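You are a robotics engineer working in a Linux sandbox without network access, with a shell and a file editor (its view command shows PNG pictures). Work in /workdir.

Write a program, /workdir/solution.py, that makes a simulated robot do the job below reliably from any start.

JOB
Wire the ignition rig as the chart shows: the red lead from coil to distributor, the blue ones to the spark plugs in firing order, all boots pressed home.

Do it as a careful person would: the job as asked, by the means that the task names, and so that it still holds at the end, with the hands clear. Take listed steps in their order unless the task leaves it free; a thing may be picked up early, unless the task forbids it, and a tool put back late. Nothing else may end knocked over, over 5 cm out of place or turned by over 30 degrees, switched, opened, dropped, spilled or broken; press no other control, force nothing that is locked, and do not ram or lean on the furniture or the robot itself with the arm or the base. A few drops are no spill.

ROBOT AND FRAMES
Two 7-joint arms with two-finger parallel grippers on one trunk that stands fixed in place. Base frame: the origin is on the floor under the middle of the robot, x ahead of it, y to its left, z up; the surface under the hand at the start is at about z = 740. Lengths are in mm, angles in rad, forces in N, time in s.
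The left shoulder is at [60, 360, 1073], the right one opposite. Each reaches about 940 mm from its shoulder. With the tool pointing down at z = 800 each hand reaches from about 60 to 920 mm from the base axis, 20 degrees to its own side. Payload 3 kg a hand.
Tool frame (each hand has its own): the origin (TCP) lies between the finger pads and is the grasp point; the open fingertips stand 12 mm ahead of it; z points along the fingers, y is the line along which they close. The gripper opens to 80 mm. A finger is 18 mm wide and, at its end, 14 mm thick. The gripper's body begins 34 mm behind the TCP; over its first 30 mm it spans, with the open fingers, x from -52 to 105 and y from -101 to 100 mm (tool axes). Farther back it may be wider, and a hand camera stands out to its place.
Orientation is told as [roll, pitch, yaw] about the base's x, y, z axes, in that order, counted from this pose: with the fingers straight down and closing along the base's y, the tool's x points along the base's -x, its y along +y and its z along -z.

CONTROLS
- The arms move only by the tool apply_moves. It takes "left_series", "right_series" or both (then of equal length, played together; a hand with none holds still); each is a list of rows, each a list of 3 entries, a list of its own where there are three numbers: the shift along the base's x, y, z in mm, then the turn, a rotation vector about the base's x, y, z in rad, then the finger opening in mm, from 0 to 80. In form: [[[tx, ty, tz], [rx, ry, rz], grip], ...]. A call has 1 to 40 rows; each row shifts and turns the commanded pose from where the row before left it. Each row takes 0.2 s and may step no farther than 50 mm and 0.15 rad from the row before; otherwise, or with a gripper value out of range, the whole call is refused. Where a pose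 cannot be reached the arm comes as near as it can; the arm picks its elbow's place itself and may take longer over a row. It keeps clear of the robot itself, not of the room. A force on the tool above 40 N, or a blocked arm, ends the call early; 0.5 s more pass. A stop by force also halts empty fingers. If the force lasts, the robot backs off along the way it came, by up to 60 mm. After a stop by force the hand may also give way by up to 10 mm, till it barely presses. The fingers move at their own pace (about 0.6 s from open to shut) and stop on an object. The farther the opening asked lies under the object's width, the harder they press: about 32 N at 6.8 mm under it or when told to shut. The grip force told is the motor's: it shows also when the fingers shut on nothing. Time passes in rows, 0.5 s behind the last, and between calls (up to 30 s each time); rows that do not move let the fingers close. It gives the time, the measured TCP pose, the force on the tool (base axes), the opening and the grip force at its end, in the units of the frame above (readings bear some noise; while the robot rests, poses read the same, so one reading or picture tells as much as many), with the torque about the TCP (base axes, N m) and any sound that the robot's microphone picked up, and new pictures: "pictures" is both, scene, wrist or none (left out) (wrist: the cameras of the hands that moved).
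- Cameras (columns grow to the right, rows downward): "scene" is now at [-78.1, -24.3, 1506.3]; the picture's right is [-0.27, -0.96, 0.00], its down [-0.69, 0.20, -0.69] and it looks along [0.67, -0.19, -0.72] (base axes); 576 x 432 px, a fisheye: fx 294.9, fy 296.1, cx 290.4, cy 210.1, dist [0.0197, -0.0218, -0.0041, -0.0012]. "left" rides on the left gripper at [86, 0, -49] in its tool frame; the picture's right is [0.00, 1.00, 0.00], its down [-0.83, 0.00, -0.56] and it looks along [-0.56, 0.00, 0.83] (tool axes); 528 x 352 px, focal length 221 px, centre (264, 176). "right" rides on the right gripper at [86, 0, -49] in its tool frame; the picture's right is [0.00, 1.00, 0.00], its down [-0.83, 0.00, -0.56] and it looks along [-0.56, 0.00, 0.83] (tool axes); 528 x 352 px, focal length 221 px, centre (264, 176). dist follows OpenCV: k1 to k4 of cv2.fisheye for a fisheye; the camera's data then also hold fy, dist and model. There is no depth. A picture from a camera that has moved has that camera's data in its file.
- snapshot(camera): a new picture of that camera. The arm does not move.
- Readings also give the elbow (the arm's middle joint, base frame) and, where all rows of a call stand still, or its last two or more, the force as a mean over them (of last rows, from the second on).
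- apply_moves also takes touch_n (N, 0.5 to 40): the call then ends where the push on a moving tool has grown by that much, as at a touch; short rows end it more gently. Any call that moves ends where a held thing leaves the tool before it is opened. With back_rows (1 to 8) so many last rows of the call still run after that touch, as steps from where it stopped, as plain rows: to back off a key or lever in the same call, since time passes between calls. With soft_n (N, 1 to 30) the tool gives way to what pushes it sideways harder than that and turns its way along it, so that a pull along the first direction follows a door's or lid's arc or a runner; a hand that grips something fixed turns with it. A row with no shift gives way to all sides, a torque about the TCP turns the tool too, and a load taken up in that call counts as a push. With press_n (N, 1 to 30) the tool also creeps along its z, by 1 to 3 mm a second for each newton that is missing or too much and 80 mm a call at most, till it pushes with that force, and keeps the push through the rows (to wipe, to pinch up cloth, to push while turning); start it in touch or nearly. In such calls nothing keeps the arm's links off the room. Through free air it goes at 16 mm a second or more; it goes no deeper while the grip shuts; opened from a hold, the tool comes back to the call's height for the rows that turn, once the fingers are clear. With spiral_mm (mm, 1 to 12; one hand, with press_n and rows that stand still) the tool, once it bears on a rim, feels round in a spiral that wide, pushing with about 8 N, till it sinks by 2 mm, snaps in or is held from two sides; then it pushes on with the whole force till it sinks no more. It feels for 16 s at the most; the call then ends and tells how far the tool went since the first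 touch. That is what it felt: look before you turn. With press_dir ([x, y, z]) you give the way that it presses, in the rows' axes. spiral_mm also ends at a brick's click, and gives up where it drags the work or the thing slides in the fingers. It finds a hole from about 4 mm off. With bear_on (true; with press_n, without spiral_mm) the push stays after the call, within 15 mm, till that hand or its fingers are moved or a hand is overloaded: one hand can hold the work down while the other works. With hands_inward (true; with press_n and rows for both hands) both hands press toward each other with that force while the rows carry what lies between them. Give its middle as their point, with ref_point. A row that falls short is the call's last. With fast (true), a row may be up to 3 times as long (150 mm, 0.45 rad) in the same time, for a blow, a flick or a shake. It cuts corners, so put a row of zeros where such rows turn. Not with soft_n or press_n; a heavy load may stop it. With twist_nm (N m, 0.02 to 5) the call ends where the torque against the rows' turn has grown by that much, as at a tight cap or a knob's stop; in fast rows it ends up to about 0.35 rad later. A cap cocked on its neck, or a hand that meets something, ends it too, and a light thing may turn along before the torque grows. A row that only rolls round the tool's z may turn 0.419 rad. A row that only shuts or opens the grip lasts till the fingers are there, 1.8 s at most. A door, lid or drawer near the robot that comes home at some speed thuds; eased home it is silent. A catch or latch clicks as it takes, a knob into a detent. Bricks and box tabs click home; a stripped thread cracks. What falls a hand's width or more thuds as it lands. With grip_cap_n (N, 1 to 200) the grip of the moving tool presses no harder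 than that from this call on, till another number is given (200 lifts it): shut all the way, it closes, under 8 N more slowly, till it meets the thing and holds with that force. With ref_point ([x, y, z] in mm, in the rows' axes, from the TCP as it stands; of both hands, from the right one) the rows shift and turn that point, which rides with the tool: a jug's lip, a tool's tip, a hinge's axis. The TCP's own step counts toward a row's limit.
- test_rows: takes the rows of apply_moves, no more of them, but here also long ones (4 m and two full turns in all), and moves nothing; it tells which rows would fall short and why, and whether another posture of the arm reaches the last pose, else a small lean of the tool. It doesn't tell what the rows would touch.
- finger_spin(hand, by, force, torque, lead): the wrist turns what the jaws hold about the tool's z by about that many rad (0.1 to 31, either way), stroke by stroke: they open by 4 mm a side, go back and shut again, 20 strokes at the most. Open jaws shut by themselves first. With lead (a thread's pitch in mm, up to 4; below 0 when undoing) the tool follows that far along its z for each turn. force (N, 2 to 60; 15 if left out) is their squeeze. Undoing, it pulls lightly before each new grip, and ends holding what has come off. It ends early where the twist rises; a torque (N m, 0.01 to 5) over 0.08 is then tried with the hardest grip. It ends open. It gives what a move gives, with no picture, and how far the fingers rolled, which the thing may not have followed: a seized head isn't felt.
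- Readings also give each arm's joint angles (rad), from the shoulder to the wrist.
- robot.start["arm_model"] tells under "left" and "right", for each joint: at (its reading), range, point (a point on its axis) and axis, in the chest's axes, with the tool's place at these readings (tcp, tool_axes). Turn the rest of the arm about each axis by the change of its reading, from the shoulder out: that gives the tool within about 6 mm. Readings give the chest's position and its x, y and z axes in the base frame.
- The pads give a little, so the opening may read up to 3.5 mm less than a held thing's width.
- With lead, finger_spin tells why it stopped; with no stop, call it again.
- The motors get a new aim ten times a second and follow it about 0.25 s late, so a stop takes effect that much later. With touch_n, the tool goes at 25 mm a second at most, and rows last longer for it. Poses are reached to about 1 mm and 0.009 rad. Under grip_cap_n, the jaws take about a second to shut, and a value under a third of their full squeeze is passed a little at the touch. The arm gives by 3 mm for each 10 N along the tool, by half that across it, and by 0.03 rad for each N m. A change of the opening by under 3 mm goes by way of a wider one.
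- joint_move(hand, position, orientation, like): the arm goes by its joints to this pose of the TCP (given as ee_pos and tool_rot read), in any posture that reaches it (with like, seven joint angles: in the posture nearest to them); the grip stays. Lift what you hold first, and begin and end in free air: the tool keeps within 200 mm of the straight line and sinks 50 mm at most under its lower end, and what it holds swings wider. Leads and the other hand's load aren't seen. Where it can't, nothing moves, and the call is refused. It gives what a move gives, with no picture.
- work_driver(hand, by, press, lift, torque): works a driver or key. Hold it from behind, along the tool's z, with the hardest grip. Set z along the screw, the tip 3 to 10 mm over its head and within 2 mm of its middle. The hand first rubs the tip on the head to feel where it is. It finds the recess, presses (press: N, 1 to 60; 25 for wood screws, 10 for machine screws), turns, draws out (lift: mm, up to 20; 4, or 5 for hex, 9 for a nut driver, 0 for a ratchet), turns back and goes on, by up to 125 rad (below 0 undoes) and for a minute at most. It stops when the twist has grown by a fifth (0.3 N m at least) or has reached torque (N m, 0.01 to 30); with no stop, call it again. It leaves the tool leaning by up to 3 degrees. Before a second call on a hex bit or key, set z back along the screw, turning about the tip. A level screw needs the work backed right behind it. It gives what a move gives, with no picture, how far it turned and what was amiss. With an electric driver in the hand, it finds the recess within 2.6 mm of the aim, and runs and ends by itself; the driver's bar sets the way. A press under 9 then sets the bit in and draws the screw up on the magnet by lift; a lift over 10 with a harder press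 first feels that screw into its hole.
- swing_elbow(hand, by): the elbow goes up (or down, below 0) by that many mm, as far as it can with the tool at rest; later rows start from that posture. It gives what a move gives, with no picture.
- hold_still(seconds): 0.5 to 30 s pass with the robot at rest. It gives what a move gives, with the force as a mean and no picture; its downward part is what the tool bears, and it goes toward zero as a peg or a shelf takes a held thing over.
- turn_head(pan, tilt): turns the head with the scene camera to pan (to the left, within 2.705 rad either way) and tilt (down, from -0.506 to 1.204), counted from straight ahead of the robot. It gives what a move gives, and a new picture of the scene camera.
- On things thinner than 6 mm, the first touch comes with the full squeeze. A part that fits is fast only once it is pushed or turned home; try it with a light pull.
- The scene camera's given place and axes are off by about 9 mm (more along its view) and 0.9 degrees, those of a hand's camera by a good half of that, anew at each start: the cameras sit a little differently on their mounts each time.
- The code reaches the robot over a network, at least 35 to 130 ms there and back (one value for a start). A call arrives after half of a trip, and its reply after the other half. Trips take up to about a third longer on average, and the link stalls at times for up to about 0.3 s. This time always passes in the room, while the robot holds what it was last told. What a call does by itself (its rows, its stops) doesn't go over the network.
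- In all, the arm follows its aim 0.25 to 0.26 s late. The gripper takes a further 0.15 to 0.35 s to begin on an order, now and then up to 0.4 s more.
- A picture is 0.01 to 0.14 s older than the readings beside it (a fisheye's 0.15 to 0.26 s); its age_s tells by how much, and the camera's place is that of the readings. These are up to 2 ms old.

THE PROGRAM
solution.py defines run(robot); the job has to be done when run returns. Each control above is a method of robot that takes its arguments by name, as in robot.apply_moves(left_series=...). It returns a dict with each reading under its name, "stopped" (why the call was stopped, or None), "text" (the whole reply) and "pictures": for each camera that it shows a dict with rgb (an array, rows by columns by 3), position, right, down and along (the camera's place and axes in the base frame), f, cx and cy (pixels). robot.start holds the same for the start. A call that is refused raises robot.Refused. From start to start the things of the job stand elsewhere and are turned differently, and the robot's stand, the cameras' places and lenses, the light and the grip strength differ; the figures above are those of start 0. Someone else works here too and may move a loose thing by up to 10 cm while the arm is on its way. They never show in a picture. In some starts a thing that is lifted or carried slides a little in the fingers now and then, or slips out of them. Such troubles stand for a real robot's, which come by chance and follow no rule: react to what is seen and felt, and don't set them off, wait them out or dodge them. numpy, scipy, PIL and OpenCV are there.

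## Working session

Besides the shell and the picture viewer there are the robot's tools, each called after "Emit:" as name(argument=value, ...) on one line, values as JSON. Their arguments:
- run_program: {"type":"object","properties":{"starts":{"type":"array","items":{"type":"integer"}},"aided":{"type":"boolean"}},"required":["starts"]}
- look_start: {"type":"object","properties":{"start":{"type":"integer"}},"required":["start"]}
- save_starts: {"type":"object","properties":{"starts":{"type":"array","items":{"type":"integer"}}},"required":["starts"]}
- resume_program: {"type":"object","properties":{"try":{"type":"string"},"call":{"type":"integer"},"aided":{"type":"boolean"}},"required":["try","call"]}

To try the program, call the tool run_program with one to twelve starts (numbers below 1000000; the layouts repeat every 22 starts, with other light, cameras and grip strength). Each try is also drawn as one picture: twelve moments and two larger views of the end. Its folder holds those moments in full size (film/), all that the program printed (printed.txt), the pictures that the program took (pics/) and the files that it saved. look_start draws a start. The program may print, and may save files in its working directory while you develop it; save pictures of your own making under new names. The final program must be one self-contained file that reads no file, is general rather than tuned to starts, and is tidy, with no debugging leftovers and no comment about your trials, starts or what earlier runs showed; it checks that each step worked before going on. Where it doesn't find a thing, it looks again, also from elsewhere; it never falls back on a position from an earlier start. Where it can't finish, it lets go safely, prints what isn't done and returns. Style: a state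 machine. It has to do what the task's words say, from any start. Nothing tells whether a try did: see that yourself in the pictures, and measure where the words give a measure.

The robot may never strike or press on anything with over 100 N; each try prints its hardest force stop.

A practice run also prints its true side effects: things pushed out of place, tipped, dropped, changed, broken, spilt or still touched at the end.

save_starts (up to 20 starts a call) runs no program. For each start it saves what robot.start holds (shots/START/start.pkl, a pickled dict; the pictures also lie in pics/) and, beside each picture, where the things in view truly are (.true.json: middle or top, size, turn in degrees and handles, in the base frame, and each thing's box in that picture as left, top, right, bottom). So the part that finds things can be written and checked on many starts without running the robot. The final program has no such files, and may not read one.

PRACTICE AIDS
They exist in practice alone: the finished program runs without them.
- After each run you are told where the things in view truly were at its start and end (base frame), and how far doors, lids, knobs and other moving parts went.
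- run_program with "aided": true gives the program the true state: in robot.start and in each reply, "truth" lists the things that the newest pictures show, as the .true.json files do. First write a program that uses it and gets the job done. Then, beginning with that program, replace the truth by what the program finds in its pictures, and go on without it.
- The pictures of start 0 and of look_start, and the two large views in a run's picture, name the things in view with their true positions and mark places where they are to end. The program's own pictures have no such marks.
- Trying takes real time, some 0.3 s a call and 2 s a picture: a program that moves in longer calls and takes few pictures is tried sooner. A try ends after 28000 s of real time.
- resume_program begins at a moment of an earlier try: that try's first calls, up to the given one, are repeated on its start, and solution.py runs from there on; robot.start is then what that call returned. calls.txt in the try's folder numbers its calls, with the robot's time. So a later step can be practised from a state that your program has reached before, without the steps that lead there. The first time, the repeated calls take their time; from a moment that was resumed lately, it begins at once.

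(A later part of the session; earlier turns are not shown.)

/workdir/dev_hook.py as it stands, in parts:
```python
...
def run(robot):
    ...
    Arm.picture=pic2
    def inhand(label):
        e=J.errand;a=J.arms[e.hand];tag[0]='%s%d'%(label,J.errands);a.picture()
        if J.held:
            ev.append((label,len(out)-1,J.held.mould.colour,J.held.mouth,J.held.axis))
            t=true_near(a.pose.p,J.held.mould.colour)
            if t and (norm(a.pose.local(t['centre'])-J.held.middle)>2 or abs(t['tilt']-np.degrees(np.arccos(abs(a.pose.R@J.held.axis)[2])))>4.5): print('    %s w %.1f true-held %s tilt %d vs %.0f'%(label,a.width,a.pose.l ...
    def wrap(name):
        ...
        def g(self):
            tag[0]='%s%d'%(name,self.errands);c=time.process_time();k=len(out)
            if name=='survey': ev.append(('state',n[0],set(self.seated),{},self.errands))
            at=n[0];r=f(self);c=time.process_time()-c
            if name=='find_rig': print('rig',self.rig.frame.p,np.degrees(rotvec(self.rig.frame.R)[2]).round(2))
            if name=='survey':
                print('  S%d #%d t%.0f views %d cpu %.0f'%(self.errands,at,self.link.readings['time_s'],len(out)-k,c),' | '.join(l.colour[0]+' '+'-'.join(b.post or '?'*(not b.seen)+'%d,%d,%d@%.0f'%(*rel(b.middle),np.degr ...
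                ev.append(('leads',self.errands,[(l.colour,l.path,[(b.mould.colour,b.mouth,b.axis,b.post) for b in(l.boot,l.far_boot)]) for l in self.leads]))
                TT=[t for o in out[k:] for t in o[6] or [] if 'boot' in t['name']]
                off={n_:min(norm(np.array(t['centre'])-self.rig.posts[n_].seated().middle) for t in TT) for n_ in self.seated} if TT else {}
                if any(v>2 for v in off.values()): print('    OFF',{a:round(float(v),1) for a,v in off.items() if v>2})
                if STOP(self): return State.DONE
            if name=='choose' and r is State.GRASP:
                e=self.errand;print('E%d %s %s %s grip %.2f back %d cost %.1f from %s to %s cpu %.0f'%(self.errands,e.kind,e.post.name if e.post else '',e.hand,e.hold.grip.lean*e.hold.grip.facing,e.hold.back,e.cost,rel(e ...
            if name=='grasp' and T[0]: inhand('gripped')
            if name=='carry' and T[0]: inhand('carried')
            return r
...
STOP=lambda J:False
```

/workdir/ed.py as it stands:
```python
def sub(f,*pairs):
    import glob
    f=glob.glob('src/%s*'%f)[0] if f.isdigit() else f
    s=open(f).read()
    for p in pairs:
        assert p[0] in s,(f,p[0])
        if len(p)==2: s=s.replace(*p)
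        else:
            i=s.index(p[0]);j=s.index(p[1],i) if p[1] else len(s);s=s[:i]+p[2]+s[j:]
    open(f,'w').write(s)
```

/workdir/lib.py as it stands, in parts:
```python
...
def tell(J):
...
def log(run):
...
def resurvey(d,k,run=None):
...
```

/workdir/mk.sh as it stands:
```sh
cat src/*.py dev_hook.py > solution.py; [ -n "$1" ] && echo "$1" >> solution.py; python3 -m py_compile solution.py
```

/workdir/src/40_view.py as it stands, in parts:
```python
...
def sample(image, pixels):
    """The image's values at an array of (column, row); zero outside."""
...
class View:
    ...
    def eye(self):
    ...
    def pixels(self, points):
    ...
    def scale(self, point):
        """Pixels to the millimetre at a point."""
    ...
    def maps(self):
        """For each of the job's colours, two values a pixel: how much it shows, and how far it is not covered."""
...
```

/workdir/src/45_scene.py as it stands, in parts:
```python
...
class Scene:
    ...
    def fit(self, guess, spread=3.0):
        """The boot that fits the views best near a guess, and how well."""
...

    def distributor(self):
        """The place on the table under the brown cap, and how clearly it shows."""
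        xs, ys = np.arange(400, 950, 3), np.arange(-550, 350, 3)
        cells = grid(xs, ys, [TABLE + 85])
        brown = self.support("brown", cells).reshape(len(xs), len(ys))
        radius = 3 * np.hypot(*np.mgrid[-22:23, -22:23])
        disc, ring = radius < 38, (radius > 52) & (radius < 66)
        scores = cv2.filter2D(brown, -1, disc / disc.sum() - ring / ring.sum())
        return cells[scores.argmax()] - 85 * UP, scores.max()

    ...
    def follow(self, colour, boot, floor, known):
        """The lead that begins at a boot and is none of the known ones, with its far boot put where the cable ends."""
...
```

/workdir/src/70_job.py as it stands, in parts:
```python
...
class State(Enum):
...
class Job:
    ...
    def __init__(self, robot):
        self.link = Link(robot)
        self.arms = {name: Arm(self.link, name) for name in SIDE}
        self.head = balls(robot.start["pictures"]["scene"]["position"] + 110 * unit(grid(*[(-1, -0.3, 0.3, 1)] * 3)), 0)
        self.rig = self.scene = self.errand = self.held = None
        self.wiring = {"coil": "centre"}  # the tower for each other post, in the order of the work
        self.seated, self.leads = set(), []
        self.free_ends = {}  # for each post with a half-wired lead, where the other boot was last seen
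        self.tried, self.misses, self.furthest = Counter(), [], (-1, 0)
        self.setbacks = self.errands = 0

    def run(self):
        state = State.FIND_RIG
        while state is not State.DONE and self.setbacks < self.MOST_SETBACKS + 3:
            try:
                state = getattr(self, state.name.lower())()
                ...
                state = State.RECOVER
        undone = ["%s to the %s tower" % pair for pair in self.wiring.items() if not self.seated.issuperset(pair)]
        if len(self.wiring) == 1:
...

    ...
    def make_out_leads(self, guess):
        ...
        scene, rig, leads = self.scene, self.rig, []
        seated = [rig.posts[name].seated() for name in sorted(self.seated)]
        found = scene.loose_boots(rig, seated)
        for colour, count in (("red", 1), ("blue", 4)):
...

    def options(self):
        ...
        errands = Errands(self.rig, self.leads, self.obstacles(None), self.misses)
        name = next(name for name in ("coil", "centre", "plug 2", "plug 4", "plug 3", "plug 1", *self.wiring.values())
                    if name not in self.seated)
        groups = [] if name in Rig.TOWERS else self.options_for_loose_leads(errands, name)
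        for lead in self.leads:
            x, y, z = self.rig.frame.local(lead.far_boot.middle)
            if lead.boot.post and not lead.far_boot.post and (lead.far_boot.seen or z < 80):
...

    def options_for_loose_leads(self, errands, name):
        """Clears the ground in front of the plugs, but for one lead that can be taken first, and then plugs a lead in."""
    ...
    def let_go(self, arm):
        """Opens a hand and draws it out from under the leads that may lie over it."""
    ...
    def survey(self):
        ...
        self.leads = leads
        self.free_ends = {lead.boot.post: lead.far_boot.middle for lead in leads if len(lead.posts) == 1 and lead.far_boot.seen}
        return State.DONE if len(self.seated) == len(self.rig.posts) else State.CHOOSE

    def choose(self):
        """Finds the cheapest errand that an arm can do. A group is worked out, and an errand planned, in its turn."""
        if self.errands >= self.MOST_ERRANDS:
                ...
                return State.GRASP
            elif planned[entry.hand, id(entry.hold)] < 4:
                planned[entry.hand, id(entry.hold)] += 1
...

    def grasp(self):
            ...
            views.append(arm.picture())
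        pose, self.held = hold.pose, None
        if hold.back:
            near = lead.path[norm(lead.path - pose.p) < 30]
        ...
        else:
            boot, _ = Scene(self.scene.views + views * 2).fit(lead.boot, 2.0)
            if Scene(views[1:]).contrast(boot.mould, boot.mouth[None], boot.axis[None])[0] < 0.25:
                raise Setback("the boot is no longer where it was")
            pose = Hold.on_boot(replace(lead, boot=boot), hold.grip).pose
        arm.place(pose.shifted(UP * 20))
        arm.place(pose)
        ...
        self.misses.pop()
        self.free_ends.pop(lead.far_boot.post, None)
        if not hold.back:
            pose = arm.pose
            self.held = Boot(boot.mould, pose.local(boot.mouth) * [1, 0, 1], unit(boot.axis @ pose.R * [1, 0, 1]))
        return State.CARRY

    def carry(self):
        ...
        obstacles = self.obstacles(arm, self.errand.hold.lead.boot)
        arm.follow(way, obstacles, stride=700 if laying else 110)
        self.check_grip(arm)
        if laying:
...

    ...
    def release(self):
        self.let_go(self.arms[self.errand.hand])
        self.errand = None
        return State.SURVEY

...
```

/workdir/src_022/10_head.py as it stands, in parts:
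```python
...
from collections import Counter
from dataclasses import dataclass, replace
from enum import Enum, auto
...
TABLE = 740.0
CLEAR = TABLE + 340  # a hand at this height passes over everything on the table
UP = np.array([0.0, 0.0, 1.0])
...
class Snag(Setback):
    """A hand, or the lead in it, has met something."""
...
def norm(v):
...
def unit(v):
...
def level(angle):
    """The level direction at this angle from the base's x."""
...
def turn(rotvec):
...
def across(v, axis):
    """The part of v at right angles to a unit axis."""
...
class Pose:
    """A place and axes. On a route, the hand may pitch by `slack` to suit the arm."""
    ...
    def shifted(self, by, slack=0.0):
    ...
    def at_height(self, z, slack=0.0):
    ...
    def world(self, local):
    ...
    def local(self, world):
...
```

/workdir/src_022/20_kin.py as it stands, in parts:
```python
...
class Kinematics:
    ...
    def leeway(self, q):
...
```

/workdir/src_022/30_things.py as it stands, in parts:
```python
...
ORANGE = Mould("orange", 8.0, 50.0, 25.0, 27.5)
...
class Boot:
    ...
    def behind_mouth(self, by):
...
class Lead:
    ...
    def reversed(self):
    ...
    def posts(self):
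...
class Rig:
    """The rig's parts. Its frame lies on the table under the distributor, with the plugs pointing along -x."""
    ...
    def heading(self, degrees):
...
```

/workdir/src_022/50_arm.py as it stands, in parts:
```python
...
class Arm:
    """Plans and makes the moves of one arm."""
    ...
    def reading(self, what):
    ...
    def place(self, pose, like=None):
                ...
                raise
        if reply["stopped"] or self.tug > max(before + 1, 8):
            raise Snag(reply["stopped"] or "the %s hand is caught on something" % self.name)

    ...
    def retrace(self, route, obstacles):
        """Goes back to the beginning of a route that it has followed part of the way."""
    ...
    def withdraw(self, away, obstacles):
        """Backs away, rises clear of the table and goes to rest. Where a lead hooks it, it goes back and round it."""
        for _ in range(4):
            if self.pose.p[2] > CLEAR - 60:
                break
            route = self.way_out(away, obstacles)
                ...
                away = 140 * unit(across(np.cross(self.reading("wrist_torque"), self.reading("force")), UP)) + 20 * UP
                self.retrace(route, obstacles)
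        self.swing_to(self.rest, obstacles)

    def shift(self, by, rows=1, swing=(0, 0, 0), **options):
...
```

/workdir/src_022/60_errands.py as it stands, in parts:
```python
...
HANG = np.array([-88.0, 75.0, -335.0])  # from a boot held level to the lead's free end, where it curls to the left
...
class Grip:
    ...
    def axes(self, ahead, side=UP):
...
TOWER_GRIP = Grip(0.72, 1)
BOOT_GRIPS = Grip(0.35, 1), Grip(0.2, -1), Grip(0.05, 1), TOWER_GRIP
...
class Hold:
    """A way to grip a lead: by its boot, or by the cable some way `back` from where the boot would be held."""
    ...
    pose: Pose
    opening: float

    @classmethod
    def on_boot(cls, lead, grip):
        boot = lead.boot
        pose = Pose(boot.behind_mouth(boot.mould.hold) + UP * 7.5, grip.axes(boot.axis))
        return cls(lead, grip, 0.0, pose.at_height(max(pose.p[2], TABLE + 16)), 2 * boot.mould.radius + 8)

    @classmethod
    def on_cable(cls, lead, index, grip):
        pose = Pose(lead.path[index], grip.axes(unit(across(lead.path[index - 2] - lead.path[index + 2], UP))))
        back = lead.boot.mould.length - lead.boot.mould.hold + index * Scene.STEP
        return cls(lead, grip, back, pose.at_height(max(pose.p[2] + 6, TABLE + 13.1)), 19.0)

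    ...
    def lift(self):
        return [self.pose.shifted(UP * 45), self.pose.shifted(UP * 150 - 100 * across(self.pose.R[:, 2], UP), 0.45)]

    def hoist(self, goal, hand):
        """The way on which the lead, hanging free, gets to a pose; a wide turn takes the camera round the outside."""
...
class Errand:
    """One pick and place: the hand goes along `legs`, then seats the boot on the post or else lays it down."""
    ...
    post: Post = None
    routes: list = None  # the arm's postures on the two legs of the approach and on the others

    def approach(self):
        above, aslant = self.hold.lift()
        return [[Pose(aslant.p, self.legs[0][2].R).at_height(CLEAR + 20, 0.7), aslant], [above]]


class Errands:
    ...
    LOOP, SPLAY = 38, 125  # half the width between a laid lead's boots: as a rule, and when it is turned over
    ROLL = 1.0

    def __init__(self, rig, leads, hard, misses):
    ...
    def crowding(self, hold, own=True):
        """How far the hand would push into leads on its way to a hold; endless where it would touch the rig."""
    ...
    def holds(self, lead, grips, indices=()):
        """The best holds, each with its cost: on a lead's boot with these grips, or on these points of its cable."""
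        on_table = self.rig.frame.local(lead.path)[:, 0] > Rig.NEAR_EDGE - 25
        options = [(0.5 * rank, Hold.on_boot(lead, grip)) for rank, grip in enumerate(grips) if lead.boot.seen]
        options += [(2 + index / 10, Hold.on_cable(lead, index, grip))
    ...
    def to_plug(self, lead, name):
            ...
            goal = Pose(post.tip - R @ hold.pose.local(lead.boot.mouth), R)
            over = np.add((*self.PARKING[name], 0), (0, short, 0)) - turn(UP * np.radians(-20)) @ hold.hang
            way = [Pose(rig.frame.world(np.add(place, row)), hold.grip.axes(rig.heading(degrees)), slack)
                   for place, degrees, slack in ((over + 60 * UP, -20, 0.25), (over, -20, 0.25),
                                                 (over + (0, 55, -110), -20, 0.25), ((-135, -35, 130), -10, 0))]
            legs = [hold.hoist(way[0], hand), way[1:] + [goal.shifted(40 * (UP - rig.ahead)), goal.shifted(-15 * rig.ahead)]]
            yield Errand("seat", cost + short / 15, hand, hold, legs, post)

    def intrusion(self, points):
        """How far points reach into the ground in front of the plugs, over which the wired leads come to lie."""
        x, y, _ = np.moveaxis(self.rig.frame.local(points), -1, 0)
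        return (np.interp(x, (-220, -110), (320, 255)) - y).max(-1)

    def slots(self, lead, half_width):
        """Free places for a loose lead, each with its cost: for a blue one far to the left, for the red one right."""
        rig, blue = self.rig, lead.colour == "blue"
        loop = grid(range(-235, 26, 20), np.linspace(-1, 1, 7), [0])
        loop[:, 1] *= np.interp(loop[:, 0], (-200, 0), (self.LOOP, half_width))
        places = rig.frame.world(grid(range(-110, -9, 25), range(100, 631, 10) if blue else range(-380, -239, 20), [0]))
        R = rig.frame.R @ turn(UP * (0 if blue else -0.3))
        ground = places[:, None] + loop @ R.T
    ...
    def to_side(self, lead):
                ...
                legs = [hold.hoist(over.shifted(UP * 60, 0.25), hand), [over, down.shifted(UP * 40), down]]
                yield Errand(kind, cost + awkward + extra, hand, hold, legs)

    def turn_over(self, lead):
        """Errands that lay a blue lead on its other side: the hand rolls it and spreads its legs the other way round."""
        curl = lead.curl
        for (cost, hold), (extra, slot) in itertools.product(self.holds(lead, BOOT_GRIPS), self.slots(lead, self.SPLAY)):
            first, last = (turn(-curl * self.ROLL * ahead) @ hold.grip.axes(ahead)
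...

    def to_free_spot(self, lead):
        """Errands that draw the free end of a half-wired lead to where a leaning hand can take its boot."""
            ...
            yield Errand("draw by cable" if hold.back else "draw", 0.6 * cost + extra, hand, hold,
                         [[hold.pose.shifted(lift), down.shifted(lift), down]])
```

```bash
cd /workdir && cat > e4.py <<'E'
from ed import sub
sub('45',('    def distributor(','''    def shortfall(self, post):
        """How far the mouth of a boot on this post stands short of home, and how clearly there is one."""
        home, shortfalls, total, count = post.seated(), np.arange(-4, post.mould.depth, 0.5), 0, 1e-6
        for view in self.views:
            sight = unit(view.eye.p - home.mouth)
            hither = across(sight, post.axis)
            rim = post.mould.radius * unit(hither + np.outer([-0.5, 0, 0.5], np.cross(hither, post.axis)))
            image = view.maps["orange"] if post.mould is ORANGE else -view.maps["brown"]  # black boots go on brown posts
            inner, outer = (sample(image, view.pixels(home.behind_mouth(shortfalls + by)[:, None] + rim)) for by in (2.5, -2.5))
            seen = (sight @ post.axis < 0) * sample(view.unhidden, view.pixels(home.mouth[None]))[0]
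            seen *= (norm(hither) * view.scale(home.mouth)) ** 2
            total, count = total + seen * (inner - outer)[..., 0].mean(1), count + seen
        return np.average(shortfalls, weights=np.maximum(total - 0.7 * total.max(), 1e-9)), total.max() / count

    def ajar(self, post):
        """The boot that sits on this post without being home, if there is one."""
        shortfall, clear = self.shortfall(post)
        if clear < 0.4 or shortfall < (4 if post.name in Rig.TOWERS else 2):
            return None
        boot = replace(post.seated(), mouth=post.seated().behind_mouth(shortfall))
        return boot if post.name in Rig.TOWERS else replace(self.fit(boot)[0], post=post.name)

    def distributor('''))
sub('50',
('''        for _ in range(4):
            if self.pose.p[2] > CLEAR - 60:
''','''        for attempt in range(4):
            if self.opening < 45 and (attempt > 1 or self.tug > 3):
                self.grip(45)
            if self.pose.p[2] > CLEAR - 60:
'''),
('''                self.retrace(route, obstacles)
        self.swing_to''','''                self.grip(max(self.opening, 30))
                self.retrace(route, obstacles)
        self.swing_to'''),
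('''        for attempt in range(4):
            if self.opening < 45 and (attempt > 1 or self.tug > 3):
                self.grip(45)
''','''        if self.tug > 4:
            self.grip(max(self.opening, 45))
        for _ in range(4):
'''),
('''        if reply["stopped"] or self.tug > max(before + 1, 8):''','''        if reply["stopped"] or self.tug > max(before + 1, 6):'''))
sub('60',
('''    opening: float

    @classmethod
    def on_boot(cls, lead, grip):''','    @classmethod\n    def on_cable','''    opening: float
    side: np.ndarray  # from where the fingers come

    @classmethod
    def on_boot(cls, lead, grip, side=UP):
        boot = lead.boot
        pose = Pose(boot.behind_mouth(boot.mould.hold) + side * 7.5, grip.axes(boot.axis, side))
        return cls(lead, grip, 0.0, pose.at_height(max(pose.p[2], TABLE + 16)), 2 * boot.mould.radius + 8, side)

'''),
('TABLE + 13.1)), 19.0)','TABLE + 13.1)), 19.0, UP)'),
('[self.pose.shifted(UP * 45), self','[self.pose.shifted(self.side * 45), self'),
('''    routes: list = None''','''    parking: dict = field(default_factory=dict)  # for the post on which the lead is left half-wired, its free end's place
    routes: list = None'''),
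('self.legs[0][2].R','self.legs[0][:3][-1].R'),
('    ROLL = 1.0\n','    ROLLS = (1.45, 1.2), (1.2, 1.1), (1.0, 1.0)  # of a hand that turns a lead over: as the free end lands, and at last\n'),
('''"""The best holds, each with its cost: on a lead's boot with these grips, or on these points of its cable."""''','''"""The best holds, each with its cost: on a lead's boot with these grips, or on these points of its cable."""'''),
('options = [(0.5 * rank, Hold.on_boot(lead, grip)) for rank, grip in enumerate(grips) if lead.boot.seen]','options = [(0.5 * rank, Hold.on_boot(lead, grip)) for rank, grip in enumerate(grips) if lead.boot.seen]'),
('''            way = [Pose(rig.frame.world(np.add(place, row))''','    def intrusion','''            way = [Pose(rig.frame.world(np.add(place, row)), hold.grip.axes(rig.heading(degrees)), slack)
                   for place, degrees, slack in ((over + 60 * UP, -20, 0), (over, -20, 0),
                                                 (over + (0, 55, -110), -20, 0), ((-135, -35, 130), -10, 0))]
            legs = [hold.hoist(way[0], hand), way[1:] + [goal.shifted(40 * (UP - rig.ahead)), goal.shifted(-15 * rig.ahead)]]
            yield Errand("seat", cost + short / 15 + 2 * (hold.grip.facing < 0), hand, hold, legs, post,
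                         {name: rig.frame.world(parking + row)})

    def anew(self, lead):
        """Errands that take a boot which is not home on its post, draw it back and seat it again."""
        post = self.rig.posts[lead.boot.post]
        ways = [(TOWER_GRIP, self.rig.heading(degrees)) for degrees in self.SIDES.get(post.name, ())]
        for grip, side in ways or [(grip, UP) for grip in BOOT_GRIPS]:
            hold, R = Hold.on_boot(lead, grip, side), grip.axes(post.axis, side)
            goal = Pose(post.tip - R @ hold.pose.local(lead.boot.mouth), R)
            hand = "right" if post.name == "coil" or side[1] < -0.5 else "left"
            yield Errand("seat anew", self.crowding(hold), hand, hold, [[hold.pose, goal]], post)

'''),
('''            over = np.add((*self.PARKING[name], 0), (0, short, 0)) - turn(UP * np.radians(-20)) @ hold.hang
''','''            parking = np.add((*self.PARKING[name], 0), (0, short, 0))
            over = parking - turn(UP * np.radians(-20)) @ hold.hang
'''),
('(320, 255)','(305, 255)'),
('''                yield Errand(kind, cost + awkward + extra, hand, hold, legs)''','''                idle = not lead.crossed and norm(down.p - hold.pose.p) < 25
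                yield Errand(kind, cost + awkward + extra + 6 * idle, hand, hold, legs)'''),
('''        curl = lead.curl
        for (cost, hold), (extra, slot) in''','    def to_free_spot','''        curl, holds, slots = lead.curl, self.holds(lead, BOOT_GRIPS), self.slots(lead, self.SPLAY)
        for (cost, hold), (extra, slot), rolls in itertools.product(holds, slots, self.ROLLS):
            first, last = (turn(-curl * roll * ahead) @ hold.grip.axes(ahead)
                           for roll, ahead in zip(rolls, (slot.R @ level(-0.6 * curl), slot.R @ level(0.4 * curl))))
            over = Pose(slot.world([15, -(self.SPLAY + 40) * curl, -HANG[2]]), first, 0.25)
            down = Pose(slot.world([-20, self.SPLAY * curl, 78 * rolls[1]]), last)
            legs = [hold.hoist(over.shifted(UP * 60, 0.25), "left"), [over, down.shifted(UP * 40), down]]
            yield Errand("turn over by %.1f" % rolls[0], cost + extra + 3 * (self.ROLLS[0][0] - rolls[0]), "left", hold, legs)

'''),
('''                         [[hold.pose.shifted(lift), down.shifted(lift), down]])''','''                         [[hold.pose.shifted(lift), down.shifted(lift), down]], parking={post: boot.middle})'''))
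sub('10',('dataclass, replace','dataclass, field, replace'))
sub('70',
('        self.free_ends = {}','        self.ajar = {}  # the boots that sit on their posts without being home\n        self.free_ends = {}'),
('if not self.seated.issuperset(pair)]','if not (self.seated - set(self.ajar)).issuperset(pair)]'),
('''        seated = [rig.posts[name].seated() for name in sorted(self.seated)]
''','''        self.ajar = {boot.post: boot for boot in map(scene.ajar, rig.posts.values()) if boot}
        seated = [rig.posts[name].seated() for name in sorted(self.seated - set(self.ajar))] + list(self.ajar.values())
'''),
('''        name = next(name for name in''','''        for lead in self.leads:
            x, y, z''','''        groups = [(-30, errands.anew(end)) for lead in self.leads for end in (lead, lead.reversed()) if end.boot.post in self.ajar]
        name = next((name for name in ("coil", "centre", "plug 2", "plug 4", "plug 3", "plug 1", *self.wiring.values())
                     if name not in self.seated), None)
        if name in self.wiring:
            groups += self.options_for_loose_leads(errands, name)
'''),
('''        self.free_ends = {lead.boot.post''','\n    def choose','''        self.free_ends.update({lead.boot.post: lead.far_boot.middle for lead in leads if lead.boot.post and lead.far_boot.seen})
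        return State.DONE if len(self.seated) == len(self.rig.posts) and not self.ajar else State.CHOOSE
'''),
('planned[entry.hand, id(entry.hold)]','planned[entry.kind, entry.hand, id(entry.hold)]'),
('''        pose, self.held = hold.pose, None
''','''        pose, boot, self.held = hold.pose, lead.boot, None
'''),
('''        else:
            boot, _ = Scene''','''        elif not boot.post:
            boot, _ = Scene'''),
('arm.place(pose.shifted(UP * 20))','arm.place(pose.shifted(hold.side * 20))'),
('''        self.free_ends.pop(lead.far_boot.post, None)
''','''        self.free_ends.pop(lead.far_boot.post, None)
'''),
('''        return State.CARRY
''','''        return State.SEAT if boot.post else State.CARRY
'''),
('''        arm.follow(way, obstacles, stride=700 if laying else 110)
''','''        if arm.shift(UP * 40, 4, touch_n=5 + max(arm.reading("force")[2], 0))["stopped"]:
            raise Snag("the lead does not come up freely")
        arm.follow(way, obstacles, stride=700 if laying else 110 if self.errand.post else 50)
'''),
('''        self.let_go(self.arms[self.errand.hand])
''','''        self.free_ends.update(self.errand.parking)
        self.let_go(self.arms[self.errand.hand])
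'''))
sub('dev_hook.py',('''    def inhand(label):''','''    place=Arm.place
    def place2(self,pose,like=None):
        place(self,pose,like);e=J.errand
        if e and e.post and e.post.name in('plug 1','plug 3') and tag[0][:5]=='carry' and T[0] and like is not None and any(np.allclose(like,q) for q in np.vstack([e.routes[2][-1:],e.routes[3]])):
            B=[t for t in robot.snapshot(camera='scene').get('truth') or [] if 'black' in t['name'] and t['centre'][1]>J.rig.frame.p[1]-100 and norm(t['centre']-J.rig.posts['centre'].tip)>20 and all(norm(t['centre']-l.far_boot.middle)>5 for l in J.leads)]
            print('      lay',rel(self.pose.p),[(rel(t['centre']),t['tilt']) for t in B])
    Arm.place=place2
    def inhand(label):'''),
("                if STOP(self)","                if self.ajar: print('    AJAR',{a:np.round(self.scene.shortfall(self.rig.posts[a]),2).tolist() for a in self.ajar})\n                if STOP(self)"))
E
python3 e4.py && sh mk.sh && cat > t12.py <<'E'
from lib import *
for s,k in ((18,8),(8,13),(8,15),(17,9),(16,10),(0,11),(9,8),(17,7),(14,13),(21,12),(7,11),(14,12),(21,11),(10,10),(8,9),(3,11),(1,11)):
    d=log('022_start%d'%s);J,g=resurvey(d,k);print(s,k,{n:(b.middle-d['C']).round() for n,b in J.ajar.items()},len(J.leads),end=' ')
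    J.seated=set().union(*(l.posts for l in J.leads));t=time.time()
    try: J.choose();print('%.0fs lee %.2f'%(time.time()-t,J.arms[J.errand.hand].joints.leeway(np.vstack(J.errand.routes)).min()),end=' ');tell(J)
    except Setback as x: print(x)
E
python3 t12.py
```

```text
18 8 {'plug 3': array([-55., 182.,  45.])} 5 1s lee 0.75 seat anew plug 3 left 0.35 0.0 0 [-55. 182.  52.] [-75. 183.  52.]
8 13 {'plug 1': array([-63., 280.,  43.])} 5 0s lee 0.69 seat anew plug 1 left 0.35 0.0 0 [-63. 280.  50.] [-74. 275.  52.]
8 15 {'plug 1': array([-65., 285.,  41.])} 5 0s lee 0.52 seat anew plug 1 left 0.35 0.0 0 [-65. 285.  48.] [-74. 275.  52.]
17 9 {'coil': array([ -48., -120.,   44.])} 5 0s lee 0.60 seat anew coil right 0.35 0.0 0 [ -50. -120.   51.] [ -58. -121.   53.]
16 10 {'plug 1': array([-66., 278.,  39.])} 5 0s lee 0.36 seat anew plug 1 left 0.35 0.0 0 [-66. 278.  46.] [-73. 275.  52.]
0 11 {} 5 2s lee 0.69 turn over by 1.4  left -0.2 0.0 0.9 [-33. 459.  16.] [-29. 665.  94.]
9 8 {} 5 1s lee 0.27 turn over by 1.4  left 0.35 0.0 1.6 [-20. 426.  17.] [-130.  535.   94.]
17 7 {'coil': array([ -52., -133.,   44.])} 5 1s lee 0.64 aside  left 0.35 0.0 6.4 [-117.  218.   17.] [-110.  182.   19.]
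14 13 {} 5 1s lee 0.71 draw by cable  right 0.05 34.0 2.3 [-90. 176.  35.] [-225.    9.   23.]
21 12 {} 5 1s lee 0.71 draw by cable  right 0.05 106.0 2.8 [-162.  247.   33.] [-270.  145.   23.]
7 11 {} 5 1s lee 0.85 draw by cable  left -0.05 34.0 2.0 [-87. 270.  24.] [-266.   99.   23.]
14 12 {} 5 1s lee 0.76 draw by cable  right 0.05 34.0 1.7 [-88. 179.  26.] [-266.   57.   23.]
21 11 {} 5 0s lee 0.11 seat plug 1 left 0.35 0.0 0.0 [ -7. 657.  19.] [-91. 275.  52.]
10 10 {} 5 1s lee 0.18 seat plug 3 left 0.35 0.0 0.0 [-10. 528.  16.] [-90. 182.  53.]
8 9 {} 5 1s lee 0.18 seat plug 3 left 0.35 0.0 0.0 [-12. 657.  20.] [-91. 183.  52.]
3 11 {} 5 1s lee 0.54 seat far left left 0.72 0.0 6.8 [-248.  -13.   16.] [ 21.  30. 149.]
1 11 {} 5 2s lee 0.11 seat plug 1 left 0.05 0.0 1.0 [-11. 658.  19.] [-92. 274.  52.]
```

```bash
cd /workdir && ls && wc -l src/*.py dev_hook.py lib.py
```

```text
__pycache__
base.py
col.py
coll.py
dev_arm.py
dev_chor.py
dev_coll.py
dev_hook.py
dev_run.py
e1.py
e2.py
e3.py
e4.py
ed.py
fitcases.pkl
kin.py
lib.py
map.py
mk.sh
mont.py
o1.txt
o2.txt
old
ov.py
pics
runs
seat.pkl
shots
solution.py
src
src_020
src_021
src_022
start0
t.py
t1.py
t10.py
t11.py
t12.py
t2.py
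t3.py
t4.py
t5.py
t6.py
t7.py
t8.py
t9.py
tri.py
v
zoom.py
  111 src/10_head.py
   81 src/20_kin.py
  209 src/30_things.py
  131 src/40_view.py
  221 src/45_scene.py
  242 src/50_arm.py
  231 src/60_errands.py
  341 src/70_job.py
   81 dev_hook.py
   89 lib.py
 1737 total
```

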